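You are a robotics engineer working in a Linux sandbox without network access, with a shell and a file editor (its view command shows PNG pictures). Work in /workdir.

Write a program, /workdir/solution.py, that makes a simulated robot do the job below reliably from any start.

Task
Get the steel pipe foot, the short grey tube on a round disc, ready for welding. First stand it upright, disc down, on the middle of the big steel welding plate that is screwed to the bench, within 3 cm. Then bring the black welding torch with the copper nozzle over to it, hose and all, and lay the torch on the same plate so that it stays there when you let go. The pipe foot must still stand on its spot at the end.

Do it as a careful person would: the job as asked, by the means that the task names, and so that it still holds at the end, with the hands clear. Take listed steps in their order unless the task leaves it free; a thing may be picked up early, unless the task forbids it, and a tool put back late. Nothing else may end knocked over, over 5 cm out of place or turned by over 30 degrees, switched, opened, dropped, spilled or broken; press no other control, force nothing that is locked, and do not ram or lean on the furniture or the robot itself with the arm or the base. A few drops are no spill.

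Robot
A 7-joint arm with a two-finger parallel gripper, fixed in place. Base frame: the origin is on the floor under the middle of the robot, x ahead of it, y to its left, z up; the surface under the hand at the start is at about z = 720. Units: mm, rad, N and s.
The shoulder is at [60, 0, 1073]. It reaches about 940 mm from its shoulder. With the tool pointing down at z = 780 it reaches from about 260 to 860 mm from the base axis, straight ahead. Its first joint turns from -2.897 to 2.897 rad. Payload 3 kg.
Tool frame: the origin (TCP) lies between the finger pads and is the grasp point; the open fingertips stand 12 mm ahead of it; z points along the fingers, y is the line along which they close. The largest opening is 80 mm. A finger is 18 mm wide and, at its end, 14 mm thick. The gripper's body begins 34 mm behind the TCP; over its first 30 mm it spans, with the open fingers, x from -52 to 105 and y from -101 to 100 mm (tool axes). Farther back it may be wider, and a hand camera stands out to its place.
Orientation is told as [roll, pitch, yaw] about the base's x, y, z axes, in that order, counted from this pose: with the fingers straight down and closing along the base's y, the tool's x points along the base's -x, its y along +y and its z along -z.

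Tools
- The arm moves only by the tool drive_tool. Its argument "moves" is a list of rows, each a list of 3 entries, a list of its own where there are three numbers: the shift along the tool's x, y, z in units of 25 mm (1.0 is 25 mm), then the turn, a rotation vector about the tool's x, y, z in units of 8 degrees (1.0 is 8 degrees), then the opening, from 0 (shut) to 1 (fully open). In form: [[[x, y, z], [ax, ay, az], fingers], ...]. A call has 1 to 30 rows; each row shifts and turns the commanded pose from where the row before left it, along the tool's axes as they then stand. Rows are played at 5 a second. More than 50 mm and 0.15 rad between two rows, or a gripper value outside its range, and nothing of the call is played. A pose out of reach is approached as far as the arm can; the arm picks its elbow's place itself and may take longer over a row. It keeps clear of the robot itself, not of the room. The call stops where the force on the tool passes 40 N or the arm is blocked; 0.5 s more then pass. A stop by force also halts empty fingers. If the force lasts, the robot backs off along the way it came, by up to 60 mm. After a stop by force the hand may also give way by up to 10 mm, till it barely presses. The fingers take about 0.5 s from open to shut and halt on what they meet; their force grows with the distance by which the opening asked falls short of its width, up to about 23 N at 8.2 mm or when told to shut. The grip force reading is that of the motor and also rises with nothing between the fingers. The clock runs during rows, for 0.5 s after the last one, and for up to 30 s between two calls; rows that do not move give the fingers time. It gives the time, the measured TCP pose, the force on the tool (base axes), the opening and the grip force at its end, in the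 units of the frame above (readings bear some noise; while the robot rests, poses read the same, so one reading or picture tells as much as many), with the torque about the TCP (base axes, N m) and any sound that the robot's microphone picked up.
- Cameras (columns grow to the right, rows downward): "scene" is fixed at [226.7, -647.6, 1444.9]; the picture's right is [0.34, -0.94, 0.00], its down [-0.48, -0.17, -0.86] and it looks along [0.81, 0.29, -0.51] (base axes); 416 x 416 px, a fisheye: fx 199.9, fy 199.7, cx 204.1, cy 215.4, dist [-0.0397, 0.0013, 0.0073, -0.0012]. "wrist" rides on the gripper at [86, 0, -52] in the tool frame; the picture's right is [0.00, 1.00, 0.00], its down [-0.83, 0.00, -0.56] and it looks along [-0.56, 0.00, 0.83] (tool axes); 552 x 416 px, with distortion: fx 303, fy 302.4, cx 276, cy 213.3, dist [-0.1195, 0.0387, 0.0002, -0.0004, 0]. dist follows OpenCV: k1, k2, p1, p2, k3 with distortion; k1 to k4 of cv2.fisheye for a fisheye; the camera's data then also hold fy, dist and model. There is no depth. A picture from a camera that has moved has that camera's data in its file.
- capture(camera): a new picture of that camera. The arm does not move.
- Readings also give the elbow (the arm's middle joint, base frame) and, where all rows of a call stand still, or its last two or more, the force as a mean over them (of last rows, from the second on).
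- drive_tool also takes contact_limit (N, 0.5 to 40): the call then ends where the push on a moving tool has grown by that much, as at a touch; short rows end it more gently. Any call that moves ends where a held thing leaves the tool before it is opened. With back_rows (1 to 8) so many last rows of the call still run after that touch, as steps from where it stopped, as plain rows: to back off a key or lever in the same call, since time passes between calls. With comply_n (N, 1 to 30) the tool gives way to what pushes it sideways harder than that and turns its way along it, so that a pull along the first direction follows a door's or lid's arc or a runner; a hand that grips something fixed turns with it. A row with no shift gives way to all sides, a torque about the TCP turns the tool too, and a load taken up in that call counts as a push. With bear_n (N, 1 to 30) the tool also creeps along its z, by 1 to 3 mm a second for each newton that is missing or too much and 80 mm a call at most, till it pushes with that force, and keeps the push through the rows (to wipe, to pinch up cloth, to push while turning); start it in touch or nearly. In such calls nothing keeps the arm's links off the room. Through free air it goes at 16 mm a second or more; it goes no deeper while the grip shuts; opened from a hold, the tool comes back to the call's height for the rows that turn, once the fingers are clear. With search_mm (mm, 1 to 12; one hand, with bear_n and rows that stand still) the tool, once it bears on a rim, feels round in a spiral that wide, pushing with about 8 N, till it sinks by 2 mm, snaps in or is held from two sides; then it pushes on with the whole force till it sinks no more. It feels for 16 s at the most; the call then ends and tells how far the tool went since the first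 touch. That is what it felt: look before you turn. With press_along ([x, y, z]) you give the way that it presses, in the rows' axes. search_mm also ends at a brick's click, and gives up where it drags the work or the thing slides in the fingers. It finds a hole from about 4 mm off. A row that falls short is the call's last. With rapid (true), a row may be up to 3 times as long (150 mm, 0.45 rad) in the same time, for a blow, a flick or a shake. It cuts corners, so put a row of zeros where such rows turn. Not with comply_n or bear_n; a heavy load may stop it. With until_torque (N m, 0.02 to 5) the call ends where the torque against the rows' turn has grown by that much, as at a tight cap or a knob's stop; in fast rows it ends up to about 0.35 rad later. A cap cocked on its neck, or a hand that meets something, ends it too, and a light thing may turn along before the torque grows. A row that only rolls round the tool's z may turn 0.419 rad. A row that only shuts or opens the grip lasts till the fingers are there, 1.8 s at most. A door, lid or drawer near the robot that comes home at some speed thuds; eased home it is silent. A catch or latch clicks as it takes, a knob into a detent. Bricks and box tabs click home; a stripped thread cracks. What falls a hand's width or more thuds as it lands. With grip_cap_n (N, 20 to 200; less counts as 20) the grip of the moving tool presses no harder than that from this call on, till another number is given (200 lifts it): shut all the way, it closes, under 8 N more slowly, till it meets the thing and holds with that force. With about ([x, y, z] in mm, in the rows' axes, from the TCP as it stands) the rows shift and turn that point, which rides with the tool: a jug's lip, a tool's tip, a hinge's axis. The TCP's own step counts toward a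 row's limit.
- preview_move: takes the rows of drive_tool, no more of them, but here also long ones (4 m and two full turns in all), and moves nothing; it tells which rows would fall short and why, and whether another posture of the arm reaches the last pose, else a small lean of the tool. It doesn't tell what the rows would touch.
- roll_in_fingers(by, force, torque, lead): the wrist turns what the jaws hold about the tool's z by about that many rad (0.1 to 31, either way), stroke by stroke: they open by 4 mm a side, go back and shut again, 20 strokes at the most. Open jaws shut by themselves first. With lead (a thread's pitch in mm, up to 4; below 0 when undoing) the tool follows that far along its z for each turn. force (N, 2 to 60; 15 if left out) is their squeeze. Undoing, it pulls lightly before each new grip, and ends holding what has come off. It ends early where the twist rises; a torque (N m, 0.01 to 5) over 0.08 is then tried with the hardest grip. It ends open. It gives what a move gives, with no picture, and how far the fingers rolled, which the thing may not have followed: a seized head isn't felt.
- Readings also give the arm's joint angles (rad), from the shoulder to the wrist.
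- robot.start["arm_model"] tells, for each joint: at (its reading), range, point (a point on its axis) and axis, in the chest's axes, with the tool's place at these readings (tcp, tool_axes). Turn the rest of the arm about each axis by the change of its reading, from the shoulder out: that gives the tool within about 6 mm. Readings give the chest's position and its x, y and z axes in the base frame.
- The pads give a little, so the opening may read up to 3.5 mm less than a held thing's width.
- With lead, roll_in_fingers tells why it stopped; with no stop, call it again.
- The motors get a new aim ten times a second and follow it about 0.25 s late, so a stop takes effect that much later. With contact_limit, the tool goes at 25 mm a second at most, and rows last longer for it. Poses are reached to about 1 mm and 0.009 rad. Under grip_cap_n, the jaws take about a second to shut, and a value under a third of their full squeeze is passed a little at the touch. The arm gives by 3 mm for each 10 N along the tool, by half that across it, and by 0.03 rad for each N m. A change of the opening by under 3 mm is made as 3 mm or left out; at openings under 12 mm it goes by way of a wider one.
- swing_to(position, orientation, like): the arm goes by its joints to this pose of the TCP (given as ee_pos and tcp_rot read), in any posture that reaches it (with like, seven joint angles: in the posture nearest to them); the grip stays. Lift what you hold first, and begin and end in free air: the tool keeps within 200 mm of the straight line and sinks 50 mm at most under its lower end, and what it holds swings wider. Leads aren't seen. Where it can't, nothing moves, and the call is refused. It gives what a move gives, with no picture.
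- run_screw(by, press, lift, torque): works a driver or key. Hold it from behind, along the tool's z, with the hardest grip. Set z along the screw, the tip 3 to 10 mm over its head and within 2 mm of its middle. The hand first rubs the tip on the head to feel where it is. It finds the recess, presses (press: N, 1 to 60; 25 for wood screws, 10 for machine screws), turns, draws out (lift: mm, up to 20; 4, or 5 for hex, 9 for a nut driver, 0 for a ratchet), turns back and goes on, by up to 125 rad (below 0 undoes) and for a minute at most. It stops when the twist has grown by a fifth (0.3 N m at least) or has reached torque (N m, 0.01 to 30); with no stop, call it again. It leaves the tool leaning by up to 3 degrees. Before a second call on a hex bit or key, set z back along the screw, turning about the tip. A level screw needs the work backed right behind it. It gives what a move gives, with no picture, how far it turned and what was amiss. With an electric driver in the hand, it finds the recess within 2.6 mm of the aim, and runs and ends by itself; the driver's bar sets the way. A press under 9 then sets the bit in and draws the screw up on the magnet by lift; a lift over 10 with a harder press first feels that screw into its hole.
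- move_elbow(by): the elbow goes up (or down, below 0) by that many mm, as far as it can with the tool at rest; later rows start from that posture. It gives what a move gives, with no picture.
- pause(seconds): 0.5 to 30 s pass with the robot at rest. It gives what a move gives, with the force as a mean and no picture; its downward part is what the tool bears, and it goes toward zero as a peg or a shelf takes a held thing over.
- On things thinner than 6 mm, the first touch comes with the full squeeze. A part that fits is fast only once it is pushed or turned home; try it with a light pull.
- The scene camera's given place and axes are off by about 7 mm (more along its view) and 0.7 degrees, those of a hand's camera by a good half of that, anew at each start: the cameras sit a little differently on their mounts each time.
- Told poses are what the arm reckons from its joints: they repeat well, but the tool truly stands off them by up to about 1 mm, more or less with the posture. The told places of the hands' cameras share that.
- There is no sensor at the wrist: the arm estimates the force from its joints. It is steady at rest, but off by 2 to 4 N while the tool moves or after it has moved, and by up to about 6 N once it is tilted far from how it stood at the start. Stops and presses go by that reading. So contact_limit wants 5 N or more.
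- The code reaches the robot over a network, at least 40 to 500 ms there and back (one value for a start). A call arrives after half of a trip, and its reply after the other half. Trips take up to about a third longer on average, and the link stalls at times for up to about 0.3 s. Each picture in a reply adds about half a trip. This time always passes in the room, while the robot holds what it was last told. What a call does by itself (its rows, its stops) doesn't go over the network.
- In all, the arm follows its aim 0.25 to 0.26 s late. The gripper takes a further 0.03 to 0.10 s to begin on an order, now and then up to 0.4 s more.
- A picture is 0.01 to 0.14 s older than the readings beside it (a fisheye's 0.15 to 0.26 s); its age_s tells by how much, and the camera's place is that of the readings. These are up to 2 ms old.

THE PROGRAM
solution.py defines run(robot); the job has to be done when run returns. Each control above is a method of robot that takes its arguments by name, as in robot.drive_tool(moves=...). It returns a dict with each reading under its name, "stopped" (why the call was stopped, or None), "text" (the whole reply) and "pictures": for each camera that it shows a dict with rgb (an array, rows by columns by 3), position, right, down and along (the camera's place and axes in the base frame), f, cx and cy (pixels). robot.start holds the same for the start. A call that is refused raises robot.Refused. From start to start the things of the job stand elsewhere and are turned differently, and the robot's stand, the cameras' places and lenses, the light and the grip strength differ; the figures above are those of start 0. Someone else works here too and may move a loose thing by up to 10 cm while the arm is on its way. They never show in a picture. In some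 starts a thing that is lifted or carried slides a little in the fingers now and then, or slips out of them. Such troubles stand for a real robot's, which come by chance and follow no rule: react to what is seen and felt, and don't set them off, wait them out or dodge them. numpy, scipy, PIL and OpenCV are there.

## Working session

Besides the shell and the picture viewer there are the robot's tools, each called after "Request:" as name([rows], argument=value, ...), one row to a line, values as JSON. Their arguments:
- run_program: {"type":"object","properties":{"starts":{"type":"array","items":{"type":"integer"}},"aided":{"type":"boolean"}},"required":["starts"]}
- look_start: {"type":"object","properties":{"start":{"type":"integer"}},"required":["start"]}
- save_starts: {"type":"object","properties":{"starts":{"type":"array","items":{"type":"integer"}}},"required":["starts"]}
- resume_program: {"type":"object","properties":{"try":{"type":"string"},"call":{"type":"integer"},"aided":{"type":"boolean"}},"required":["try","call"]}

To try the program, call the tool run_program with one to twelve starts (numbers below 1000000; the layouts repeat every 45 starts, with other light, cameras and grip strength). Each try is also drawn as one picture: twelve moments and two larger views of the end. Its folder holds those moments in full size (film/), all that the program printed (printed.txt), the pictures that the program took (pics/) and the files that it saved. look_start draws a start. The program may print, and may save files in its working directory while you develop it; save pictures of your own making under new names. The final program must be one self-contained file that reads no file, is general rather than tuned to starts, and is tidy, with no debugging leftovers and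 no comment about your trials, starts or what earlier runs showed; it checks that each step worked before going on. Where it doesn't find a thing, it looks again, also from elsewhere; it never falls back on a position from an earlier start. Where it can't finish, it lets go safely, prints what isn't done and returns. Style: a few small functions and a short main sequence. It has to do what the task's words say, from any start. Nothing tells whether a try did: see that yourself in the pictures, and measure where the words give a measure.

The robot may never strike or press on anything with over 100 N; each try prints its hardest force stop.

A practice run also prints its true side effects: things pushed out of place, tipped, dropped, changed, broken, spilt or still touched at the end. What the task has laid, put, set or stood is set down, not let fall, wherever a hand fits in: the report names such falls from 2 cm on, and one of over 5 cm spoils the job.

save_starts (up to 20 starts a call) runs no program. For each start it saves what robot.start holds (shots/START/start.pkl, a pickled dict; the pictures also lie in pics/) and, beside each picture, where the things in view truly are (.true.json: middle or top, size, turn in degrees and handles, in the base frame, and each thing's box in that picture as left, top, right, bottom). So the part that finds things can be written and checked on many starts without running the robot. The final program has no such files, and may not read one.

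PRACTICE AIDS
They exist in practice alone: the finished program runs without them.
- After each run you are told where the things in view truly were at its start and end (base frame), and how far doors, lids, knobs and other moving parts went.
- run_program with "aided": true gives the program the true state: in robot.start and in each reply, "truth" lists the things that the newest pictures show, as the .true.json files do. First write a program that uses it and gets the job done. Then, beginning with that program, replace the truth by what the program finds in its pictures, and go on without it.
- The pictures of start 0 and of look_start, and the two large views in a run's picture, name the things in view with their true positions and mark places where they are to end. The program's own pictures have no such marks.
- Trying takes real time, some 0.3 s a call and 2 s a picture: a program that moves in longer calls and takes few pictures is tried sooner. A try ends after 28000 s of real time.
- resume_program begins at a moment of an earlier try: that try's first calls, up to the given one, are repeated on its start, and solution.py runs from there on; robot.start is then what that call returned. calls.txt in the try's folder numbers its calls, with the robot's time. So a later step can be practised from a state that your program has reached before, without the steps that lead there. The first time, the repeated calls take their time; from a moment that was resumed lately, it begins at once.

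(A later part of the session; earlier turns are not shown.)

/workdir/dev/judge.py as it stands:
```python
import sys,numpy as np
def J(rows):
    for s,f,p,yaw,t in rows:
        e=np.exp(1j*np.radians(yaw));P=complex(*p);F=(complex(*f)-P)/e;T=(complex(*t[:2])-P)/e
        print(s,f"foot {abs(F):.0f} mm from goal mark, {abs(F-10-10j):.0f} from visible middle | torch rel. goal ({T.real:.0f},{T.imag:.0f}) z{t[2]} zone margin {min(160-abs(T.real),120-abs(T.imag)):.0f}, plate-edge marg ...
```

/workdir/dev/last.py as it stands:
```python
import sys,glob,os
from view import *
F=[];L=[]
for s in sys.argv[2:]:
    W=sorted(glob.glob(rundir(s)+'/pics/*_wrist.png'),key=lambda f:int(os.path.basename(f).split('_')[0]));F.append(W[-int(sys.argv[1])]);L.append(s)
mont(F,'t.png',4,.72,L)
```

Request:
run_program(starts=[450,454,458,462,466,470,474,478,482,486,490,494])

```text
start 450: the program ran to its end; ended at 167 s after 92 calls; force stops 0; side effects: none; picture: runs/055_start450/film.png
truly, at the start (base frame, mm): steel pipe foot middle [412.0, 350.0, 747.0], turned -67.0 degrees; welding plate top [502.0, 630.0, 732.0], turned -45.0 degrees; welding torch middle [796.0, 180.0, 735.0], turned 145.0 degrees; earth magnet middle [689.0, 582.0, 755.0], turned -70.0 degrees
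truly, at the end (base frame, mm): steel pipe foot middle [506.0, 635.0, 759.0], turned -58.0 degrees; welding plate top [502.0, 630.0, 732.0], turned -45.0 degrees; welding torch middle [517.0, 572.0, 747.0], turned -153.0 degrees; torch trigger middle [502.0, 554.0, 747.0], slid to -0.0 (shut 0.0, open 5.0); earth magnet middle [689.0, 582.0, 755.0], turned -70.0 degrees; pliers middle [335.0, 799.0, 728.0], turned 50.0 degrees; steel lug middle [594.0, 835.0, 735.0], turned -30.0 degrees; angle iron offcut middle [724.0, 725.0, 735.0], turned -51.0 degrees; wire brush middle [261.0, 849.0, 740.0], turned 45.0 degrees
truly, parts that move: torch trigger slides from 0 (shut) to 5 (open) mm: -0 at the start, -0 to -0 on the way, -0 at the end; bench grinder start button slides from 0 (shut) to 5 (open) mm: -0 at the start, -0 to -0 on the way, -0 at the end; bench grinder stop button slides from 0 (shut) to 5 (open) mm: -0 at the start, -0 to -0 on the way, -0 at the end; drive wheel turns from 0 (shut) to 360 (open) degrees: 0 at the start, 0 to 0 on the way, 0 at the end
Done: the pipe foot stands on the plate's middle and the torch lies beside it.

start 454: the program ran to its end; ended at 126 s after 77 calls; force stops 0; side effects: none; picture: runs/055_start454/film.png
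truly, at the start (base frame, mm): steel pipe foot middle [532.0, 335.0, 747.0], turned -151.0 degrees; welding plate top [537.0, 665.0, 732.0], turned -45.0 degrees; welding torch middle [818.0, 199.0, 735.0], turned -158.0 degrees
truly, at the end (base frame, mm): steel pipe foot middle [550.0, 666.0, 759.0], turned -126.0 degrees; welding plate top [537.0, 665.0, 732.0], turned -45.0 degrees; welding torch middle [581.0, 573.0, 747.0], turned -109.0 degrees; torch trigger middle [582.0, 551.0, 747.0], slid to -0.0 (shut 0.0, open 5.0); earth magnet middle [724.0, 617.0, 755.0], turned -70.0 degrees; steel lug middle [629.0, 870.0, 735.0], turned -30.0 degrees; pliers middle [370.0, 834.0, 728.0], turned 50.0 degrees; angle iron offcut middle [760.0, 760.0, 735.0], turned -51.0 degrees; wire brush middle [297.0, 884.0, 740.0], turned 45.0 degrees; drive wheel middle [894.0, 449.0, 850.0], turned to 0.0 degrees (shut 0.0, open 360.0)
truly, parts that move: drive wheel turns from 0 (shut) to 360 (open) degrees: 0 at the start, 0 to 0 on the way, 0 at the end; torch trigger slides from 0 (shut) to 5 (open) mm: -0 at the start, -0 to -0 on the way, -0 at the end; bench grinder start button slides from 0 (shut) to 5 (open) mm: -0 at the start, -0 to -0 on the way, -0 at the end; current dial turns from -60 (shut) to 60 (open) degrees: 0 at the start, 0 to 0 on the way, 0 at the end; bench grinder stop button slides from 0 (shut) to 5 (open) mm: -0 at the start, -0 to -0 on the way, -0 at the end; upper bench drawer slides from 0 (shut) to 360 (open) mm: 0 at the start, 0 to 0 on the way, 0 at the end
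Done: the pipe foot stands on the plate's middle and the torch lies beside it.

start 458: the program ran to its end; ended at 147 s after 98 calls; force stops 0; side effects: none; picture: runs/055_start458/film.png
truly, at the start (base frame, mm): steel pipe foot middle [487.0, 303.0, 747.0], turned -25.0 degrees; welding plate top [467.0, 594.0, 732.0], turned -45.0 degrees; welding torch middle [774.0, 28.0, 735.0], turned 61.0 degrees
truly, at the end (base frame, mm): steel pipe foot middle [473.0, 594.0, 759.0], turned -6.0 degrees; welding plate top [467.0, 594.0, 732.0], turned -45.0 degrees; welding torch middle [510.0, 442.0, 747.0], turned 3.0 degrees; torch trigger middle [530.0, 452.0, 747.0], slid to -0.0 (shut 0.0, open 5.0); earth magnet middle [654.0, 546.0, 755.0], turned -70.0 degrees; steel lug middle [559.0, 799.0, 735.0], turned -30.0 degrees; pliers middle [300.0, 763.0, 728.0], turned 50.0 degrees; angle iron offcut middle [689.0, 689.0, 735.0], turned -51.0 degrees; wire brush middle [226.0, 813.0, 740.0], turned 45.0 degrees
truly, parts that move: drive wheel turns from 0 (shut) to 360 (open) degrees: 0 at the start, 0 to 0 on the way, 0 at the end; bench grinder start button slides from 0 (shut) to 5 (open) mm: -0 at the start, -0 to -0 on the way, -0 at the end; bench grinder stop button slides from 0 (shut) to 5 (open) mm: -0 at the start, -0 to -0 on the way, -0 at the end; torch trigger slides from 0 (shut) to 5 (open) mm: -0 at the start, -0 to -0 on the way, -0 at the end; spool lid turns from 0 (shut) to 100 (open) degrees: -0 at the start, -0 to -0 on the way, -0 at the end
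Done: the pipe foot stands on the plate's middle and the torch lies beside it.

start 462: the program ran to its end; ended at 141 s after 86 calls; force stops 0; side effects: none; picture: runs/055_start462/film.png
truly, at the start (base frame, mm): steel pipe foot middle [272.0, 262.0, 747.0], turned 154.0 degrees; welding plate top [502.0, 559.0, 732.0], turned -45.0 degrees; welding torch middle [563.0, 147.0, 735.0], turned 18.0 degrees; torch trigger middle [579.0, 161.0, 735.0], slid to -0.0 (shut 0.0, open 5.0); earth magnet middle [689.0, 511.0, 755.0], turned -70.0 degrees; pliers middle [335.0, 728.0, 728.0], turned 50.0 degrees
truly, at the end (base frame, mm): steel pipe foot middle [511.0, 559.0, 759.0], turned 154.0 degrees; welding plate top [502.0, 559.0, 732.0], turned -45.0 degrees; welding torch middle [529.0, 406.0, 747.0], turned -6.0 degrees; torch trigger middle [550.0, 413.0, 747.0], slid to -0.0 (shut 0.0, open 5.0); earth magnet middle [689.0, 511.0, 755.0], turned -70.0 degrees; steel lug middle [594.0, 764.0, 735.0], turned -30.0 degrees; pliers middle [335.0, 728.0, 728.0], turned 50.0 degrees; angle iron offcut middle [725.0, 654.0, 735.0], turned -51.0 degrees; wire brush middle [262.0, 778.0, 740.0], turned 45.0 degrees
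truly, parts that move: torch trigger slides from 0 (shut) to 5 (open) mm: -0 at the start, -0 to -0 on the way, -0 at the end; bench grinder start button slides from 0 (shut) to 5 (open) mm: -0 at the start, -0 to -0 on the way, -0 at the end; bench grinder stop button slides from 0 (shut) to 5 (open) mm: -0 at the start, -0 to -0 on the way, -0 at the end
Done: the pipe foot stands on the plate's middle and the torch lies beside it.

start 466: the program ran to its end; ended at 187 s after 114 calls; force stops 0; side effects: none; picture: runs/055_start466/film.png
truly, at the start (base frame, mm): steel pipe foot middle [493.0, 354.0, 747.0], turned 33.0 degrees; welding plate top [537.0, 665.0, 732.0], turned -45.0 degrees; welding torch middle [702.0, 79.0, 735.0], turned 51.0 degrees
truly, at the end (base frame, mm): steel pipe foot middle [546.0, 672.0, 759.0], turned 51.0 degrees; welding plate top [537.0, 665.0, 732.0], turned -45.0 degrees; welding torch middle [557.0, 520.0, 747.0], turned -13.0 degrees; torch trigger middle [579.0, 524.0, 747.0], slid to -0.0 (shut 0.0, open 5.0); earth magnet middle [724.0, 617.0, 755.0], turned -70.0 degrees; steel lug middle [629.0, 870.0, 735.0], turned -30.0 degrees; pliers middle [371.0, 834.0, 728.0], turned 50.0 degrees; angle iron offcut middle [760.0, 760.0, 735.0], turned -51.0 degrees; wire brush middle [297.0, 884.0, 740.0], turned 45.0 degrees; quench pot middle [926.0, 608.0, 773.0], turned -45.0 degrees
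truly, parts that move: drive wheel turns from 0 (shut) to 360 (open) degrees: 0 at the start, 0 to 0 on the way, 0 at the end; bench grinder stop button slides from 0 (shut) to 5 (open) mm: -0 at the start, -0 to -0 on the way, -0 at the end; torch trigger slides from 0 (shut) to 5 (open) mm: -0 at the start, -0 to -0 on the way, -0 at the end; bench grinder start button slides from 0 (shut) to 5 (open) mm: -0 at the start, -0 to -0 on the way, -0 at the end; upper bench drawer slides from 0 (shut) to 360 (open) mm: 0 at the start, 0 to 0 on the way, 0 at the end
Done: the pipe foot stands on the plate's middle and the torch lies beside it.

start 470: the program ran to its end; ended at 154 s after 84 calls; force stops 0; side effects: none; picture: runs/055_start470/film.png
truly, at the start (base frame, mm): steel pipe foot middle [286.0, 448.0, 747.0], turned 50.0 degrees; welding plate top [467.0, 665.0, 732.0], turned -45.0 degrees; welding torch middle [553.0, 239.0, 735.0], turned -165.0 degrees; torch trigger middle [535.0, 226.0, 735.0], slid to -0.0 (shut 0.0, open 5.0); earth magnet middle [654.0, 617.0, 755.0], turned -70.0 degrees; drive wheel middle [824.0, 449.0, 850.0], turned to 0.0 degrees (shut 0.0, open 360.0)
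truly, at the end (base frame, mm): steel pipe foot middle [471.0, 671.0, 759.0], turned 52.0 degrees; welding plate top [467.0, 665.0, 732.0], turned -45.0 degrees; welding torch middle [495.0, 585.0, 745.0], turned -139.0 degrees; torch trigger middle [485.0, 565.0, 746.0], slid to -0.0 (shut 0.0, open 5.0); earth magnet middle [654.0, 617.0, 755.0], turned -70.0 degrees; pliers middle [300.0, 834.0, 728.0], turned 50.0 degrees; steel lug middle [559.0, 870.0, 735.0], turned -30.0 degrees; angle iron offcut middle [689.0, 760.0, 735.0], turned -51.0 degrees; wire brush middle [226.0, 884.0, 740.0], turned 45.0 degrees; drive wheel middle [824.0, 449.0, 850.0], turned to 0.0 degrees (shut 0.0, open 360.0)
truly, parts that move: torch trigger slides from 0 (shut) to 5 (open) mm: -0 at the start, -0 to -0 on the way, -0 at the end; drive wheel turns from 0 (shut) to 360 (open) degrees: 0 at the start, 0 to 0 on the way, 0 at the end; bench grinder start button slides from 0 (shut) to 5 (open) mm: -0 at the start, -0 to -0 on the way, -0 at the end; bench grinder stop button slides from 0 (shut) to 5 (open) mm: -0 at the start, -0 to -0 on the way, -0 at the end
Done: the pipe foot stands on the plate's middle and the torch lies beside it.

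start 474: the program ran to its end; ended at 161 s after 82 calls; force stops 0; side effects: none; picture: runs/055_start474/film.png
truly, at the start (base frame, mm): steel pipe foot middle [459.0, 289.0, 747.0], turned -101.0 degrees; welding plate top [537.0, 594.0, 732.0], turned -45.0 degrees; welding torch middle [727.0, 110.0, 735.0], turned -159.0 degrees; torch trigger middle [710.0, 95.0, 735.0], slid to -0.0 (shut 0.0, open 5.0)
truly, at the end (base frame, mm): steel pipe foot middle [540.0, 601.0, 759.0], turned -94.0 degrees; welding plate top [537.0, 594.0, 732.0], turned -45.0 degrees; welding torch middle [570.0, 498.0, 745.0], turned -122.0 degrees; torch trigger middle [566.0, 476.0, 746.0], slid to -0.0 (shut 0.0, open 5.0); earth magnet middle [724.0, 546.0, 755.0], turned -70.0 degrees; pliers middle [371.0, 763.0, 728.0], turned 50.0 degrees; steel lug middle [629.0, 799.0, 735.0], turned -30.0 degrees; angle iron offcut middle [760.0, 689.0, 735.0], turned -51.0 degrees; wire brush middle [297.0, 813.0, 740.0], turned 45.0 degrees; drive wheel middle [894.0, 378.0, 850.0], turned to 0.0 degrees (shut 0.0, open 360.0)
truly, parts that move: torch trigger slides from 0 (shut) to 5 (open) mm: -0 at the start, -0 to -0 on the way, -0 at the end; drive wheel turns from 0 (shut) to 360 (open) degrees: 0 at the start, 0 to 0 on the way, 0 at the end; bench grinder stop button slides from 0 (shut) to 5 (open) mm: -0 at the start, -0 to -0 on the way, -0 at the end; bench grinder start button slides from 0 (shut) to 5 (open) mm: -0 at the start, -0 to -0 on the way, -0 at the end
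Done: the pipe foot stands on the plate's middle and the torch lies beside it.

start 478: the program ran to its end; ended at 126 s after 69 calls; force stops 0; side effects: none; picture: runs/055_start478/film.png
truly, at the start (base frame, mm): steel pipe foot middle [262.0, 404.0, 747.0], turned 31.0 degrees; welding torch middle [704.0, 230.0, 735.0], turned 109.0 degrees; torch trigger middle [689.0, 247.0, 735.0], slid to -0.0 (shut 0.0, open 5.0)
truly, at the end (base frame, mm): steel pipe foot middle [473.0, 664.0, 759.0], turned 26.0 degrees; welding plate top [467.0, 665.0, 732.0], turned -45.0 degrees; welding torch middle [493.0, 532.0, 742.0], turned 29.0 degrees; torch trigger middle [507.0, 549.0, 745.0], slid to -0.0 (shut 0.0, open 5.0); earth magnet middle [654.0, 617.0, 755.0], turned -70.0 degrees; pliers middle [300.0, 834.0, 728.0], turned 50.0 degrees; steel lug middle [559.0, 870.0, 735.0], turned -30.0 degrees; angle iron offcut middle [689.0, 760.0, 735.0], turned -51.0 degrees; wire brush middle [226.0, 884.0, 740.0], turned 45.0 degrees; drive wheel middle [824.0, 449.0, 850.0], turned to 0.0 degrees (shut 0.0, open 360.0)
truly, parts that move: torch trigger slides from 0 (shut) to 5 (open) mm: -0 at the start, -0 to -0 on the way, -0 at the end; drive wheel turns from 0 (shut) to 360 (open) degrees: 0 at the start, 0 to 0 on the way, 0 at the end; bench grinder start button slides from 0 (shut) to 5 (open) mm: -0 at the start, -0 to -0 on the way, -0 at the end; bench grinder stop button slides from 0 (shut) to 5 (open) mm: -0 at the start, -0 to -0 on the way, -0 at the end; welder power switch turns from 0 (shut) to 90 (open) degrees: 90 at the start, 90 to 90 on the way, 90 at the end
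Done: the pipe foot stands on the plate's middle and the torch lies beside it.

start 482: the program ran to its end; ended at 129 s after 77 calls; force stops 0; side effects: none; picture: runs/055_start482/film.png
truly, at the start (base frame, mm): steel pipe foot middle [420.0, -134.0, 747.0], turned 34.0 degrees; welding plate top [750.0, 90.0, 732.0], turned -90.0 degrees; welding torch middle [613.0, -496.0, 735.0], turned -172.0 degrees
truly, at the end (base frame, mm): steel pipe foot middle [751.0, 83.0, 759.0], turned 59.0 degrees; welding plate top [750.0, 90.0, 732.0], turned -90.0 degrees; welding torch middle [719.0, 1.0, 747.0], turned -138.0 degrees; torch trigger middle [710.0, -19.0, 747.0], slid to -0.0 (shut 0.0, open 5.0); earth magnet middle [848.0, -76.0, 755.0], turned -115.0 degrees; pliers middle [752.0, 327.0, 728.0], turned 5.0 degrees; steel lug middle [960.0, 170.0, 735.0], turned -75.0 degrees; angle iron offcut middle [975.0, 0.0, 735.0], turned -96.0 degrees; wire brush middle [735.0, 415.0, 740.0], turned 0.0 degrees; drive wheel middle [850.0, -315.0, 850.0], turned to 0.0 degrees (shut 0.0, open 360.0)
truly, parts that move: torch trigger slides from 0 (shut) to 5 (open) mm: -0 at the start, -0 to -0 on the way, -0 at the end; bench grinder start button slides from 0 (shut) to 5 (open) mm: -0 at the start, -0 to -0 on the way, -0 at the end; drive wheel turns from 0 (shut) to 360 (open) degrees: 0 at the start, 0 to 0 on the way, 0 at the end; spool lid turns from 0 (shut) to 100 (open) degrees: -0 at the start, -0 to -0 on the way, -0 at the end; bench grinder stop button slides from 0 (shut) to 5 (open) mm: -0 at the start, -0 to -0 on the way, -0 at the end; welder power switch turns from 0 (shut) to 90 (open) degrees: 90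 at the start, 90 to 90 on the way, 90 at the end; upper bench drawer slides from 0 (shut) to 360 (open) mm: 0 at the start, 0 to 0 on the way, 0 at the end; lower bench drawer slides from 0 (shut) to 360 (open) mm: 0 at the start, 0 to 0 on the way, 0 at the end
Done: the pipe foot stands on the plate's middle and the torch lies beside it.

start 486: the program ran to its end; ended at 124 s after 72 calls; force stops 0; side effects: none; picture: runs/055_start486/film.png
truly, at the start (base frame, mm): steel pipe foot middle [280.0, 363.0, 747.0], turned 171.0 degrees; welding plate top [502.0, 629.0, 732.0], turned -45.0 degrees; welding torch middle [648.0, 293.0, 735.0], turned 145.0 degrees; bench scale tare button middle [98.0, 855.0, 739.0], slid to -0.0 (shut 0.0, open 2.0)
truly, at the end (base frame, mm): steel pipe foot middle [506.0, 627.0, 759.0], turned 166.0 degrees; welding plate top [502.0, 629.0, 732.0], turned -45.0 degrees; welding torch middle [604.0, 541.0, 753.0], turned -172.0 degrees; torch trigger middle [585.0, 529.0, 752.0], slid to -0.0 (shut 0.0, open 5.0); earth magnet middle [689.0, 581.0, 755.0], turned -70.0 degrees; pliers middle [335.0, 798.0, 728.0], turned 50.0 degrees; steel lug middle [594.0, 834.0, 735.0], turned -30.0 degrees; angle iron offcut middle [725.0, 725.0, 735.0], turned -51.0 degrees; wire brush middle [262.0, 849.0, 740.0], turned 45.0 degrees
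truly, parts that move: bench scale tare button slides from 0 (shut) to 2 (open) mm: -0 at the start, -0 to -0 on the way, -0 at the end; torch trigger slides from 0 (shut) to 5 (open) mm: -0 at the start, -0 to -0 on the way, -0 at the end; drive wheel turns from 0 (shut) to 360 (open) degrees: 0 at the start, 0 to 0 on the way, 0 at the end; bench grinder start button slides from 0 (shut) to 5 (open) mm: -0 at the start, -0 to -0 on the way, -0 at the end; bench grinder stop button slides from 0 (shut) to 5 (open) mm: -0 at the start, -0 to -0 on the way, -0 at the end
Done: the pipe foot stands on the plate's middle and the torch lies beside it.

start 490: the program ran to its end; ended at 170 s after 105 calls; force stops 0; side effects: none; picture: runs/055_start490/film.png
truly, at the start (base frame, mm): steel pipe foot middle [459.0, 101.0, 747.0], turned 156.0 degrees; welding plate top [502.0, 559.0, 732.0], turned -45.0 degrees; welding torch middle [726.0, 18.0, 735.0], turned 169.0 degrees; pliers middle [335.0, 728.0, 728.0], turned 50.0 degrees; wire brush middle [261.0, 778.0, 740.0], turned 45.0 degrees
truly, at the end (base frame, mm): steel pipe foot middle [514.0, 564.0, 759.0], turned 180.0 degrees; welding plate top [502.0, 559.0, 732.0], turned -45.0 degrees; welding torch middle [541.0, 476.0, 746.0], turned -135.0 degrees; torch trigger middle [533.0, 456.0, 747.0], slid to -0.0 (shut 0.0, open 5.0); earth magnet middle [689.0, 511.0, 755.0], turned -70.0 degrees; steel lug middle [594.0, 764.0, 735.0], turned -30.0 degrees; pliers middle [335.0, 728.0, 728.0], turned 50.0 degrees; angle iron offcut middle [725.0, 654.0, 735.0], turned -51.0 degrees; wire brush middle [261.0, 778.0, 740.0], turned 45.0 degrees; drive wheel middle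 [859.0, 343.0, 850.0], turned to 0.0 degrees (shut 0.0, open 360.0)
truly, parts that move: torch trigger slides from 0 (shut) to 5 (open) mm: -0 at the start, -0 to -0 on the way, -0 at the end; bench grinder start button slides from 0 (shut) to 5 (open) mm: -0 at the start, -0 to -0 on the way, -0 at the end; bench grinder stop button slides from 0 (shut) to 5 (open) mm: -0 at the start, -0 to -0 on the way, -0 at the end; drive wheel turns from 0 (shut) to 360 (open) degrees: 0 at the start, 0 to 0 on the way, 0 at the end; welder power switch turns from 0 (shut) to 90 (open) degrees: 90 at the start, 90 to 90 on the way, 90 at the end; upper bench drawer slides from 0 (shut) to 360 (open) mm: 0 at the start, 0 to 0 on the way, 0 at the end
Done: the pipe foot stands on the plate's middle and the torch lies beside it.

start 494: the program ran to its end; ended at 122 s after 81 calls; force stops 0; side effects: none; picture: runs/055_start494/film.png
truly, at the start (base frame, mm): steel pipe foot middle [392.0, 276.0, 747.0], turned 179.0 degrees; welding plate top [573.0, 629.0, 732.0], turned -45.0 degrees; welding torch middle [693.0, 181.0, 735.0], turned -173.0 degrees; torch trigger middle [673.0, 170.0, 735.0], slid to -0.0 (shut 0.0, open 5.0)
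truly, at the end (base frame, mm): steel pipe foot middle [578.0, 632.0, 759.0], turned -159.0 degrees; welding plate top [573.0, 629.0, 732.0], turned -45.0 degrees; welding torch middle [599.0, 554.0, 745.0], turned -140.0 degrees; torch trigger middle [589.0, 534.0, 746.0], slid to -0.0 (shut 0.0, open 5.0); earth magnet middle [760.0, 581.0, 755.0], turned -70.0 degrees; pliers middle [406.0, 798.0, 728.0], turned 50.0 degrees; steel lug middle [665.0, 834.0, 735.0], turned -30.0 degrees; angle iron offcut middle [795.0, 725.0, 735.0], turned -51.0 degrees; wire brush middle [332.0, 849.0, 740.0], turned 45.0 degrees
truly, parts that move: torch trigger slides from 0 (shut) to 5 (open) mm: -0 at the start, -0 to -0 on the way, -0 at the end; drive wheel turns from 0 (shut) to 360 (open) degrees: 0 at the start, 0 to 0 on the way, 0 at the end; bench grinder start button slides from 0 (shut) to 5 (open) mm: -0 at the start, -0 to -0 on the way, -0 at the end; bench grinder stop button slides from 0 (shut) to 5 (open) mm: -0 at the start, -0 to -0 on the way, -0 at the end
Done: the pipe foot stands on the plate's middle and the torch lies beside it.
```

```bash
cd /workdir/dev; python3 -c "
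from judge import J
J([(450,(506,635),(502,630),-45,(517,572,747)),(454,(550,666),(537,665),-45,(581,573,747)),(458,(473,594),(467,594),-45,(510,442,747)),(462,(511,559),(502,559),-45,(529,406,747)),(466,(546,672),(537,665),-45,(557,520,747)),(470,(471,671),(467,665),-45,(495,585,745)),(474,(540,601),(537,594),-45,(570,498,745)),(478,(473,664),(467,665),-45,(493,532,742)),(482,(751,83),(750,90),-90,(719,1,747)),(486,(506,627),(502,629),-45,(604,541,753)),(490,(514,564),(502,559),-45,(541,476,746)),(494,(578,632),(573,629),-45,(599,554,745))])"; python3 last.py 3 450 454 458 462 466 470 474 478 482 486 490 494
```

```text
450 foot 6 mm from goal mark, 11 from visible middle | torch rel. goal (52,-30) z747 zone margin 90, plate-edge margin 110
454 foot 13 mm from goal mark, 2 from visible middle | torch rel. goal (96,-34) z747 zone margin 64, plate-edge margin 106
458 foot 6 mm from goal mark, 8 from visible middle | torch rel. goal (138,-77) z747 zone margin 22, plate-edge margin 63
462 foot 9 mm from goal mark, 5 from visible middle | torch rel. goal (127,-89) z747 zone margin 31, plate-edge margin 51
466 foot 11 mm from goal mark, 9 from visible middle | torch rel. goal (117,-88) z747 zone margin 32, plate-edge margin 52
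470 foot 7 mm from goal mark, 12 from visible middle | torch rel. goal (76,-37) z745 zone margin 83, plate-edge margin 103
474 foot 8 mm from goal mark, 13 from visible middle | torch rel. goal (91,-45) z745 zone margin 69, plate-edge margin 95
478 foot 6 mm from goal mark, 8 from visible middle | torch rel. goal (112,-76) z742 zone margin 44, plate-edge margin 64
482 foot 7 mm from goal mark, 9 from visible middle | torch rel. goal (89,-31) z747 zone margin 71, plate-edge margin 109
486 foot 4 mm from goal mark, 10 from visible middle | torch rel. goal (134,10) z753 zone margin 26, plate-edge margin 76
490 foot 13 mm from goal mark, 5 from visible middle | torch rel. goal (86,-31) z746 zone margin 74, plate-edge margin 109
494 foot 6 mm from goal mark, 10 from visible middle | torch rel. goal (71,-35) z745 zone margin 85, plate-edge margin 105
```

View /workdir/dev/t.png

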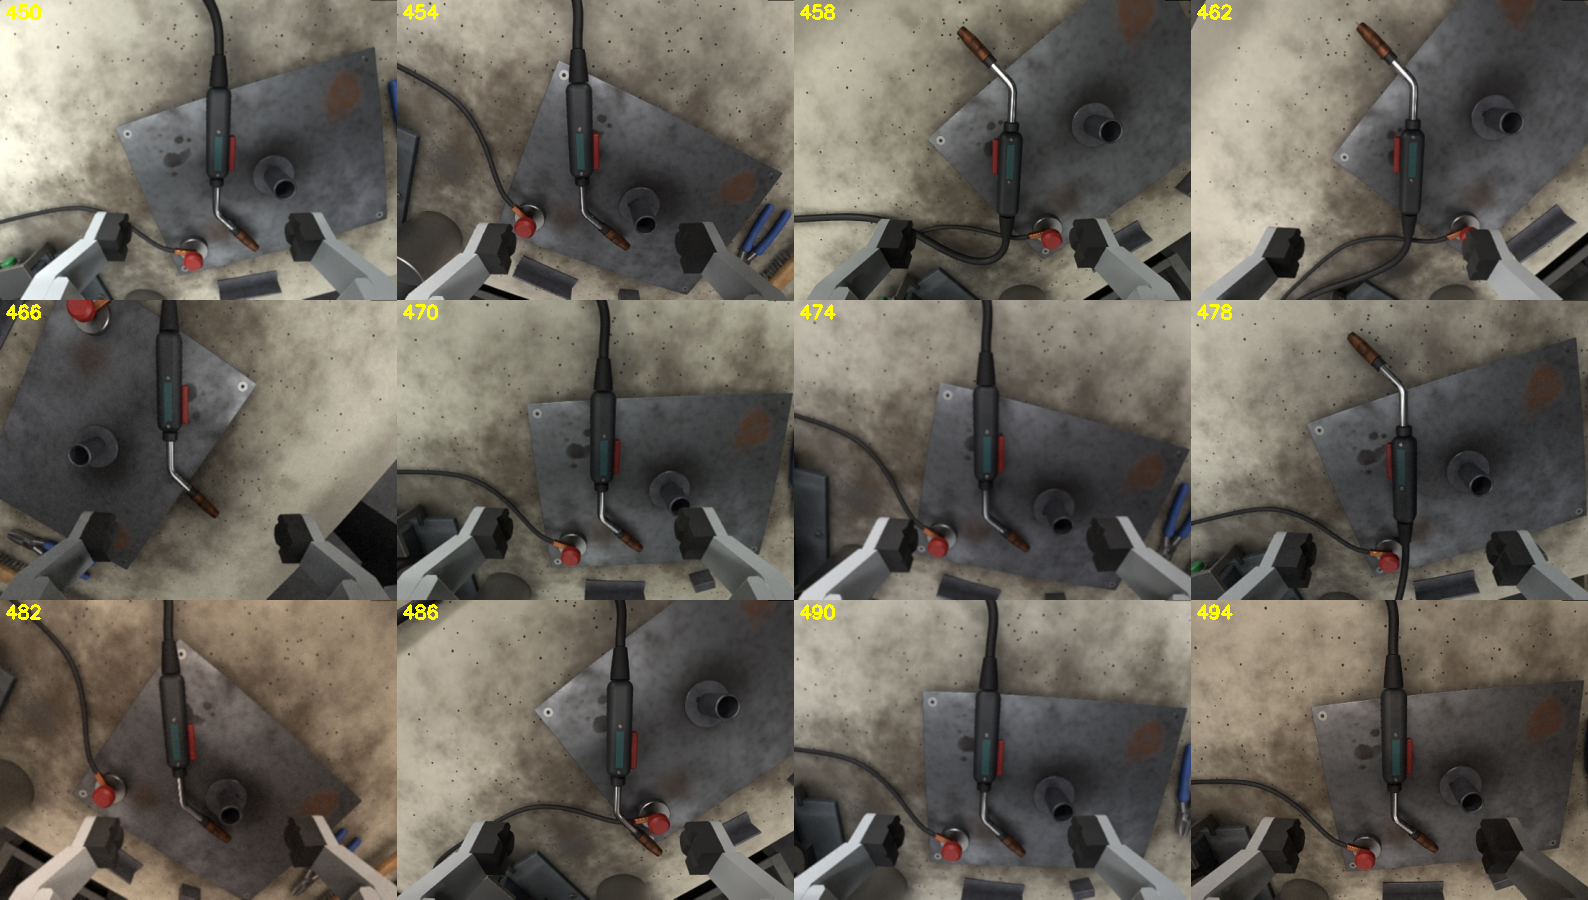

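Request:
run_program(starts=[498,504,505,509,512,516,522,524,529,533,536,537])

```text
start 498: the program ran to its end; ended at 122 s after 70 calls; force stops 0; side effects: none; picture: runs/056_start498/film.png
truly, at the start (base frame, mm): steel pipe foot middle [382.0, 307.0, 747.0], turned -110.0 degrees; welding plate top [502.0, 629.0, 732.0], turned -45.0 degrees; welding torch middle [737.0, 286.0, 735.0], turned 136.0 degrees; pliers middle [335.0, 798.0, 728.0], turned 50.0 degrees; wire brush middle [262.0, 849.0, 740.0], turned 45.0 degrees
truly, at the end (base frame, mm): steel pipe foot middle [509.0, 631.0, 759.0], turned -100.0 degrees; welding plate top [502.0, 629.0, 732.0], turned -45.0 degrees; welding torch middle [536.0, 469.0, 745.0], turned 64.0 degrees; torch trigger middle [537.0, 491.0, 746.0], slid to -0.0 (shut 0.0, open 5.0); earth magnet middle [689.0, 581.0, 755.0], turned -70.0 degrees; pliers middle [335.0, 798.0, 728.0], turned 50.0 degrees; steel lug middle [594.0, 834.0, 735.0], turned -30.0 degrees; angle iron offcut middle [725.0, 725.0, 735.0], turned -51.0 degrees; wire brush middle [262.0, 849.0, 740.0], turned 45.0 degrees
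truly, parts that move: torch trigger slides from 0 (shut) to 5 (open) mm: -0 at the start, -0 to -0 on the way, -0 at the end; drive wheel turns from 0 (shut) to 360 (open) degrees: 0 at the start, 0 to 0 on the way, 0 at the end; bench grinder start button slides from 0 (shut) to 5 (open) mm: -0 at the start, -0 to -0 on the way, -0 at the end; bench grinder stop button slides from 0 (shut) to 5 (open) mm: -0 at the start, -0 to -0 on the way, -0 at the end
Done: the pipe foot stands on the plate's middle and the torch lies beside it.

start 504: the program ran to its end; ended at 123 s after 70 calls; force stops 0; side effects: none; picture: runs/056_start504/film.png
truly, at the start (base frame, mm): steel pipe foot middle [464.0, 402.0, 747.0], turned -134.0 degrees; welding plate top [467.0, 665.0, 732.0], turned -45.0 degrees; welding torch middle [732.0, 242.0, 735.0], turned 136.0 degrees; torch trigger middle [712.0, 250.0, 735.0], slid to -0.0 (shut 0.0, open 5.0)
truly, at the end (base frame, mm): steel pipe foot middle [479.0, 663.0, 759.0], turned -121.0 degrees; welding plate top [467.0, 665.0, 732.0], turned -45.0 degrees; welding torch middle [503.0, 498.0, 747.0], turned 56.0 degrees; torch trigger middle [508.0, 520.0, 747.0], slid to -0.0 (shut 0.0, open 5.0); earth magnet middle [654.0, 617.0, 755.0], turned -70.0 degrees; steel lug middle [559.0, 870.0, 735.0], turned -30.0 degrees; pliers middle [300.0, 834.0, 728.0], turned 50.0 degrees; angle iron offcut middle [689.0, 760.0, 735.0], turned -51.0 degrees; wire brush middle [226.0, 884.0, 740.0], turned 45.0 degrees; drive wheel middle [824.0, 449.0, 850.0], turned to 0.0 degrees (shut 0.0, open 360.0)
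truly, parts that move: torch trigger slides from 0 (shut) to 5 (open) mm: -0 at the start, -0 to -0 on the way, -0 at the end; drive wheel turns from 0 (shut) to 360 (open) degrees: 0 at the start, 0 to 0 on the way, 0 at the end; bench grinder stop button slides from 0 (shut) to 5 (open) mm: -0 at the start, -0 to -0 on the way, -0 at the end; bench grinder start button slides from 0 (shut) to 5 (open) mm: -0 at the start, -0 to -0 on the way, -0 at the end
Done: the pipe foot stands on the plate's middle and the torch lies beside it.

start 505: the program ran to its end; ended at 112 s after 72 calls; force stops 0; side effects: none; picture: runs/056_start505/film.png
truly, at the start (base frame, mm): steel pipe foot middle [499.0, 357.0, 747.0], turned 125.0 degrees; welding plate top [502.0, 630.0, 732.0], turned -45.0 degrees; welding torch middle [724.0, 140.0, 735.0], turned 93.0 degrees
truly, at the end (base frame, mm): steel pipe foot middle [505.0, 634.0, 759.0], turned 142.0 degrees; welding plate top [502.0, 630.0, 732.0], turned -45.0 degrees; welding torch middle [555.0, 497.0, 771.0], turned 162.0 degrees; torch trigger middle [533.0, 497.0, 766.0], slid to -0.0 (shut 0.0, open 5.0); earth magnet middle [689.0, 582.0, 755.0], turned -70.0 degrees; pliers middle [335.0, 799.0, 728.0], turned 50.0 degrees; steel lug middle [594.0, 835.0, 735.0], turned -30.0 degrees; angle iron offcut middle [724.0, 725.0, 735.0], turned -51.0 degrees; wire brush middle [261.0, 849.0, 740.0], turned 45.0 degrees
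truly, parts that move: drive wheel turns from 0 (shut) to 360 (open) degrees: 0 at the start, 0 to 0 on the way, 0 at the end; torch trigger slides from 0 (shut) to 5 (open) mm: -0 at the start, -0 to -0 on the way, -0 at the end; bench grinder start button slides from 0 (shut) to 5 (open) mm: -0 at the start, -0 to -0 on the way, -0 at the end; bench grinder stop button slides from 0 (shut) to 5 (open) mm: -0 at the start, -0 to -0 on the way, -0 at the end
Done: the pipe foot stands on the plate's middle and the torch lies beside it.

start 509: the program ran to its end; ended at 167 s after 99 calls; force stops 0; side effects: none; picture: runs/056_start509/film.png
truly, at the start (base frame, mm): steel pipe foot middle [331.0, 500.0, 747.0], turned -22.0 degrees; welding plate top [502.0, 630.0, 732.0], turned -45.0 degrees; welding torch middle [598.0, 101.0, 735.0], turned 38.0 degrees
truly, at the end (base frame, mm): steel pipe foot middle [512.0, 634.0, 759.0], turned -23.0 degrees; welding plate top [502.0, 630.0, 732.0], turned -45.0 degrees; welding torch middle [531.0, 482.0, 747.0], turned -6.0 degrees; torch trigger middle [553.0, 488.0, 747.0], slid to -0.0 (shut 0.0, open 5.0); earth magnet middle [689.0, 582.0, 755.0], turned -70.0 degrees; steel lug middle [594.0, 835.0, 735.0], turned -30.0 degrees; pliers middle [335.0, 799.0, 728.0], turned 50.0 degrees; angle iron offcut middle [724.0, 725.0, 735.0], turned -51.0 degrees; wire brush middle [261.0, 849.0, 740.0], turned 45.0 degrees
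truly, parts that move: drive wheel turns from 0 (shut) to 360 (open) degrees: 0 at the start, 0 to 0 on the way, 0 at the end; torch trigger slides from 0 (shut) to 5 (open) mm: -0 at the start, -0 to -0 on the way, -0 at the end; bench grinder start button slides from 0 (shut) to 5 (open) mm: -0 at the start, -0 to -0 on the way, -0 at the end; bench grinder stop button slides from 0 (shut) to 5 (open) mm: -0 at the start, -0 to -0 on the way, -0 at the end
Done: the pipe foot stands on the plate's middle and the torch lies beside it.

start 512: the program ran to its end; ended at 359 s after 249 calls; force stops 0; side effects: none; picture: runs/056_start512/film.png
truly, at the start (base frame, mm): steel pipe foot middle [268.0, 302.0, 747.0], turned 34.0 degrees; welding plate top [467.0, 594.0, 732.0], turned -45.0 degrees; welding torch middle [647.0, 236.0, 735.0], turned 112.0 degrees
truly, at the end (base frame, mm): steel pipe foot middle [478.0, 590.0, 759.0], turned 48.0 degrees; welding plate top [467.0, 594.0, 732.0], turned -45.0 degrees; welding torch middle [497.0, 393.0, 746.0], turned 37.0 degrees; torch trigger middle [509.0, 412.0, 749.0], slid to -0.0 (shut 0.0, open 5.0); earth magnet middle [654.0, 546.0, 755.0], turned -70.0 degrees; steel lug middle [559.0, 799.0, 735.0], turned -30.0 degrees; pliers middle [300.0, 763.0, 728.0], turned 50.0 degrees; angle iron offcut middle [689.0, 689.0, 735.0], turned -51.0 degrees; wire brush middle [226.0, 813.0, 740.0], turned 45.0 degrees; quench pot middle [856.0, 537.0, 773.0], turned -45.0 degrees
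truly, parts that move: torch trigger slides from 0 (shut) to 5 (open) mm: -0 at the start, -0 to -0 on the way, -0 at the end; drive wheel turns from 0 (shut) to 360 (open) degrees: 0 at the start, 0 to 0 on the way, 0 at the end; bench grinder start button slides from 0 (shut) to 5 (open) mm: -0 at the start, -0 to -0 on the way, -0 at the end; bench grinder stop button slides from 0 (shut) to 5 (open) mm: -0 at the start, -0 to -0 on the way, -0 at the end
Done: the pipe foot stands on the plate's middle and the torch lies beside it.

start 516: the program ran to its end; ended at 265 s after 151 calls; force stops 0; side effects: none; picture: runs/056_start516/film.png
truly, at the start (base frame, mm): steel pipe foot middle [308.0, 248.0, 747.0], turned -119.0 degrees; welding plate top [466.0, 594.0, 732.0], turned -45.0 degrees; welding torch middle [744.0, 227.0, 744.0], turned -29.0 degrees
truly, at the end (base frame, mm): steel pipe foot middle [476.0, 599.0, 759.0], turned -98.0 degrees; welding plate top [466.0, 594.0, 732.0], turned -45.0 degrees; welding torch middle [477.0, 453.0, 747.0], turned -21.0 degrees; torch trigger middle [499.0, 454.0, 747.0], slid to -0.0 (shut 0.0, open 5.0); earth magnet middle [654.0, 546.0, 755.0], turned -66.0 degrees; steel lug middle [558.0, 799.0, 735.0], turned -30.0 degrees; pliers middle [300.0, 763.0, 728.0], turned 50.0 degrees; angle iron offcut middle [689.0, 690.0, 735.0], turned -51.0 degrees; wire brush middle [226.0, 813.0, 740.0], turned 45.0 degrees
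truly, parts that move: torch trigger slides from 0 (shut) to 5 (open) mm: -0 at the start, -0 to -0 on the way, -0 at the end; drive wheel turns from 0 (shut) to 360 (open) degrees: 0 at the start, 0 to 0 on the way, 0 at the end; bench grinder start button slides from 0 (shut) to 5 (open) mm: -0 at the start, -0 to -0 on the way, -0 at the end; bench grinder stop button slides from 0 (shut) to 5 (open) mm: -0 at the start, -0 to -0 on the way, -0 at the end; spool lid turns from 0 (shut) to 100 (open) degrees: -0 at the start, -0 to -0 on the way, -0 at the end
Done: the pipe foot stands on the plate's middle and the torch lies beside it.

start 522: the program ran to its end; ended at 171 s after 87 calls; force stops 0; side effects: none; picture: runs/056_start522/film.png
truly, at the start (base frame, mm): steel pipe foot middle [410.0, 215.0, 747.0], turned -61.0 degrees; welding plate top [502.0, 630.0, 732.0], turned -45.0 degrees; welding torch middle [770.0, 31.0, 735.0], turned 34.0 degrees
truly, at the end (base frame, mm): steel pipe foot middle [512.0, 628.0, 759.0], turned -39.0 degrees; welding plate top [502.0, 630.0, 732.0], turned -45.0 degrees; welding torch middle [561.0, 496.0, 747.0], turned 152.0 degrees; torch trigger middle [539.0, 498.0, 747.0], slid to -0.0 (shut 0.0, open 5.0); earth magnet middle [689.0, 582.0, 755.0], turned -70.0 degrees; steel lug middle [594.0, 835.0, 735.0], turned -30.0 degrees; pliers middle [335.0, 799.0, 728.0], turned 50.0 degrees; angle iron offcut middle [724.0, 725.0, 735.0], turned -51.0 degrees; wire brush middle [261.0, 849.0, 740.0], turned 45.0 degrees; drive wheel middle [859.0, 414.0, 850.0], turned to 0.0 degrees (shut 0.0, open 360.0)
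truly, parts that move: torch trigger slides from 0 (shut) to 5 (open) mm: -0 at the start, -0 to -0 on the way, -0 at the end; drive wheel turns from 0 (shut) to 360 (open) degrees: 0 at the start, 0 to 0 on the way, 0 at the end; bench grinder stop button slides from 0 (shut) to 5 (open) mm: -0 at the start, -0 to -0 on the way, -0 at the end; bench grinder start button slides from 0 (shut) to 5 (open) mm: -0 at the start, -0 to -0 on the way, -0 at the end; spool lid turns from 0 (shut) to 100 (open) degrees: -0 at the start, -0 to -0 on the way, -0 at the end; upper bench drawer slides from 0 (shut) to 360 (open) mm: 0 at the start, 0 to 0 on the way, 0 at the end
Done: the pipe foot stands on the plate's middle and the torch lies beside it.

start 524: the program ran to its end; ended at 144 s after 80 calls; force stops 0; side effects: none; picture: runs/056_start524/film.png
truly, at the start (base frame, mm): steel pipe foot middle [394.0, 196.0, 747.0], turned -177.0 degrees; welding plate top [502.0, 630.0, 732.0], turned -45.0 degrees; welding torch middle [775.0, 46.0, 757.0], turned 82.0 degrees
truly, at the end (base frame, mm): steel pipe foot middle [507.0, 632.0, 759.0], turned -153.0 degrees; welding plate top [502.0, 630.0, 732.0], turned -45.0 degrees; welding torch middle [507.0, 571.0, 775.0], turned -166.0 degrees; torch trigger middle [488.0, 560.0, 769.0], slid to -0.0 (shut 0.0, open 5.0); earth magnet middle [689.0, 582.0, 755.0], turned -70.0 degrees; pliers middle [335.0, 799.0, 728.0], turned 50.0 degrees; steel lug middle [594.0, 835.0, 735.0], turned -30.0 degrees; angle iron offcut middle [724.0, 725.0, 735.0], turned -51.0 degrees; wire brush middle [261.0, 849.0, 740.0], turned 45.0 degrees
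truly, parts that move: torch trigger slides from 0 (shut) to 5 (open) mm: -0 at the start, -0 to -0 on the way, -0 at the end; drive wheel turns from 0 (shut) to 360 (open) degrees: 0 at the start, 0 to 0 on the way, 0 at the end; bench grinder start button slides from 0 (shut) to 5 (open) mm: -0 at the start, -0 to -0 on the way, -0 at the end; bench grinder stop button slides from 0 (shut) to 5 (open) mm: -0 at the start, -0 to -0 on the way, -0 at the end
Done: the pipe foot stands on the plate's middle and the torch lies beside it.

start 529: the program ran to its end; ended at 109 s after 70 calls; force stops 0; side effects: none; picture: runs/056_start529/film.png
truly, at the start (base frame, mm): steel pipe foot middle [484.0, 380.0, 747.0], turned 57.0 degrees; welding plate top [466.0, 665.0, 732.0], turned -45.0 degrees; welding torch middle [616.0, 159.0, 735.0], turned 65.0 degrees; torch trigger middle [617.0, 181.0, 735.0], slid to -0.0 (shut 0.0, open 5.0)
truly, at the end (base frame, mm): steel pipe foot middle [478.0, 665.0, 759.0], turned 73.0 degrees; welding plate top [466.0, 665.0, 732.0], turned -45.0 degrees; welding torch middle [509.0, 488.0, 744.0], turned 23.0 degrees; torch trigger middle [524.0, 504.0, 747.0], slid to -0.0 (shut 0.0, open 5.0); earth magnet middle [653.0, 617.0, 755.0], turned -70.0 degrees; pliers middle [300.0, 834.0, 728.0], turned 50.0 degrees; steel lug middle [558.0, 870.0, 735.0], turned -30.0 degrees; angle iron offcut middle [689.0, 760.0, 735.0], turned -51.0 degrees; wire brush middle [226.0, 884.0, 740.0], turned 45.0 degrees
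truly, parts that move: torch trigger slides from 0 (shut) to 5 (open) mm: -0 at the start, -0 to -0 on the way, -0 at the end; drive wheel turns from 0 (shut) to 360 (open) degrees: 0 at the start, 0 to 0 on the way, 0 at the end; bench grinder start button slides from 0 (shut) to 5 (open) mm: -0 at the start, -0 to -0 on the way, -0 at the end; bench grinder stop button slides from 0 (shut) to 5 (open) mm: -0 at the start, -0 to -0 on the way, -0 at the end
Done: the pipe foot stands on the plate's middle and the torch lies beside it.

start 533: the program ran to its end; ended at 173 s after 93 calls; force stops 0; side effects: none; picture: runs/056_start533/film.png
truly, at the start (base frame, mm): steel pipe foot middle [482.0, 346.0, 747.0], turned -36.0 degrees; welding plate top [502.0, 700.0, 732.0], turned -45.0 degrees; welding torch middle [786.0, 317.0, 734.0], turned 119.0 degrees
truly, at the end (base frame, mm): steel pipe foot middle [510.0, 702.0, 759.0], turned -19.0 degrees; welding plate top [502.0, 700.0, 732.0], turned -45.0 degrees; welding torch middle [494.0, 565.0, 742.0], turned 90.0 degrees; torch trigger middle [486.0, 586.0, 745.0], slid to -0.0 (shut 0.0, open 5.0); earth magnet middle [689.0, 653.0, 755.0], turned -68.0 degrees; pliers middle [335.0, 869.0, 728.0], turned 50.0 degrees; steel lug middle [594.0, 905.0, 735.0], turned -30.0 degrees; angle iron offcut middle [725.0, 795.0, 735.0], turned -51.0 degrees; wire brush middle [262.0, 919.0, 740.0], turned 45.0 degrees; quench pot middle [891.0, 643.0, 773.0], turned -45.0 degrees
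truly, parts that move: drive wheel turns from 0 (shut) to 360 (open) degrees: 0 at the start, 0 to 0 on the way, 0 at the end; bench grinder start button slides from 0 (shut) to 5 (open) mm: -0 at the start, -0 to -0 on the way, -0 at the end; torch trigger slides from 0 (shut) to 5 (open) mm: -0 at the start, -0 to -0 on the way, -0 at the end; bench grinder stop button slides from 0 (shut) to 5 (open) mm: -0 at the start, -0 to -0 on the way, -0 at the end; spool lid turns from 0 (shut) to 100 (open) degrees: -0 at the start, -0 to -0 on the way, -0 at the end; upper bench drawer slides from 0 (shut) to 360 (open) mm: 0 at the start, 0 to 0 on the way, 0 at the end; lower bench drawer slides from 0 (shut) to 360 (open) mm: 0 at the start, 0 to 0 on the way, 0 at the end
Done: the pipe foot stands on the plate's middle and the torch lies beside it.

start 536: the program ran to its end; ended at 256 s after 148 calls; force stops 0; side effects: none; picture: runs/056_start536/film.png
truly, at the start (base frame, mm): steel pipe foot middle [414.0, 361.0, 747.0], turned -136.0 degrees; welding plate top [537.0, 665.0, 732.0], turned -45.0 degrees; welding torch middle [715.0, 261.0, 735.0], turned -2.0 degrees
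truly, at the end (base frame, mm): steel pipe foot middle [551.0, 660.0, 759.0], turned -115.0 degrees; welding plate top [537.0, 665.0, 732.0], turned -45.0 degrees; welding torch middle [569.0, 516.0, 747.0], turned -17.0 degrees; torch trigger middle [591.0, 518.0, 747.0], slid to -0.0 (shut 0.0, open 5.0); earth magnet middle [724.0, 617.0, 755.0], turned -70.0 degrees; steel lug middle [629.0, 870.0, 735.0], turned -30.0 degrees; pliers middle [370.0, 834.0, 728.0], turned 50.0 degrees; angle iron offcut middle [760.0, 760.0, 735.0], turned -51.0 degrees; wire brush middle [297.0, 884.0, 740.0], turned 45.0 degrees; quench pot middle [926.0, 608.0, 773.0], turned -45.0 degrees
truly, parts that move: torch trigger slides from 0 (shut) to 5 (open) mm: -0 at the start, -0 to -0 on the way, -0 at the end; bench grinder start button slides from 0 (shut) to 5 (open) mm: -0 at the start, -0 to -0 on the way, -0 at the end; drive wheel turns from 0 (shut) to 360 (open) degrees: 0 at the start, 0 to 0 on the way, 0 at the end; bench grinder stop button slides from 0 (shut) to 5 (open) mm: -0 at the start, -0 to -0 on the way, -0 at the end
Done: the pipe foot stands on the plate's middle and the torch lies beside it.

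start 537: the program ran to its end; ended at 207 s after 141 calls; force stops 0; side effects: none; picture: runs/056_start537/film.png
truly, at the start (base frame, mm): steel pipe foot middle [455.0, 262.0, 747.0], turned -39.0 degrees; welding plate top [650.0, 340.0, 732.0], turned -90.0 degrees; welding torch middle [546.0, -304.0, 735.0], turned -25.0 degrees
truly, at the end (base frame, mm): steel pipe foot middle [657.0, 333.0, 759.0], turned -50.0 degrees; welding plate top [650.0, 340.0, 732.0], turned -90.0 degrees; welding torch middle [614.0, 259.0, 781.0], turned 146.0 degrees; torch trigger middle [595.0, 268.0, 773.0], slid to -0.0 (shut 0.0, open 5.0); earth magnet middle [748.0, 174.0, 755.0], turned -115.0 degrees; steel lug middle [860.0, 420.0, 735.0], turned -75.0 degrees; pliers middle [652.0, 577.0, 728.0], turned 5.0 degrees; angle iron offcut middle [875.0, 250.0, 735.0], turned -96.0 degrees; drive wheel middle [750.0, -65.0, 850.0], turned to 0.0 degrees (shut 0.0, open 360.0); wire brush middle [635.0, 665.0, 740.0], turned 0.0 degrees; quench pot middle [885.0, 25.0, 773.0], turned -90.0 degrees
truly, parts that move: drive wheel turns from 0 (shut) to 360 (open) degrees: 0 at the start, 0 to 0 on the way, 0 at the end; welder power switch turns from 0 (shut) to 90 (open) degrees: 90 at the start, 90 to 90 on the way, 90 at the end; torch trigger slides from 0 (shut) to 5 (open) mm: -0 at the start, -0 to -0 on the way, -0 at the end; current dial turns from -60 (shut) to 60 (open) degrees: 0 at the start, 0 to 0 on the way, 0 at the end; trigger mode switch turns from 0 (shut) to 90 (open) degrees: 0 at the start, 0 to 0 on the way, 0 at the end; spool lid turns from 0 (shut) to 100 (open) degrees: -0 at the start, -0 to -0 on the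 way, -0 at the end; bench grinder stop button slides from 0 (shut) to 5 (open) mm: -0 at the start, -0 to -0 on the way, -0 at the end; bench grinder start button slides from 0 (shut) to 5 (open) mm: -0 at the start, -0 to -0 on the way, -0 at the end
Done: the pipe foot stands on the plate's middle and the torch lies beside it.
```

```bash
cd /workdir/dev; python3 -c "
from judge import J
J([(498,(509,631),(502,629),-45,(536,469,745)),(504,(479,663),(467,665),-45,(503,498,747)),(505,(505,634),(502,630),-45,(555,497,771)),(509,(512,634),(502,630),-45,(531,482,747)),(512,(478,590),(467,594),-45,(497,393,746)),(516,(476,599),(466,594),-45,(477,453,747)),(522,(512,628),(502,630),-45,(561,496,747)),(524,(507,632),(502,630),-45,(507,571,775)),(529,(478,665),(466,665),-45,(509,488,744)),(533,(510,702),(502,700),-45,(494,565,742)),(536,(551,660),(537,665),-45,(569,516,747)),(537,(657,333),(650,340),-90,(614,259,781))])"; python3 last.py 3 498 504 505 509 512 516 522 524 529 533 536 537
```

```text
498 foot 7 mm from goal mark, 7 from visible middle | torch rel. goal (137,-89) z745 zone margin 23, plate-edge margin 51
504 foot 12 mm from goal mark, 3 from visible middle | torch rel. goal (144,-93) z747 zone margin 16, plate-edge margin 47
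505 foot 5 mm from goal mark, 12 from visible middle | torch rel. goal (132,-57) z771 zone margin 28, plate-edge margin 78
509 foot 11 mm from goal mark, 6 from visible middle | torch rel. goal (125,-84) z747 zone margin 35, plate-edge margin 56
512 foot 12 mm from goal mark, 5 from visible middle | torch rel. goal (163,-121) z746 zone margin -3, plate-edge margin 19
516 foot 11 mm from goal mark, 6 from visible middle | torch rel. goal (107,-92) z747 zone margin 28, plate-edge margin 48
522 foot 10 mm from goal mark, 5 from visible middle | torch rel. goal (136,-53) z747 zone margin 24, plate-edge margin 74
524 foot 5 mm from goal mark, 9 from visible middle | torch rel. goal (45,-38) z775 zone margin 82, plate-edge margin 102
529 foot 12 mm from goal mark, 2 from visible middle | torch rel. goal (156,-95) z744 zone margin 4, plate-edge margin 45
533 foot 8 mm from goal mark, 6 from visible middle | torch rel. goal (90,-101) z742 zone margin 19, plate-edge margin 39
536 foot 15 mm from goal mark, 5 from visible middle | torch rel. goal (128,-83) z747 zone margin 32, plate-edge margin 57
537 foot 10 mm from goal mark, 4 from visible middle | torch rel. goal (81,-36) z781 zone margin 79, plate-edge margin 104
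```

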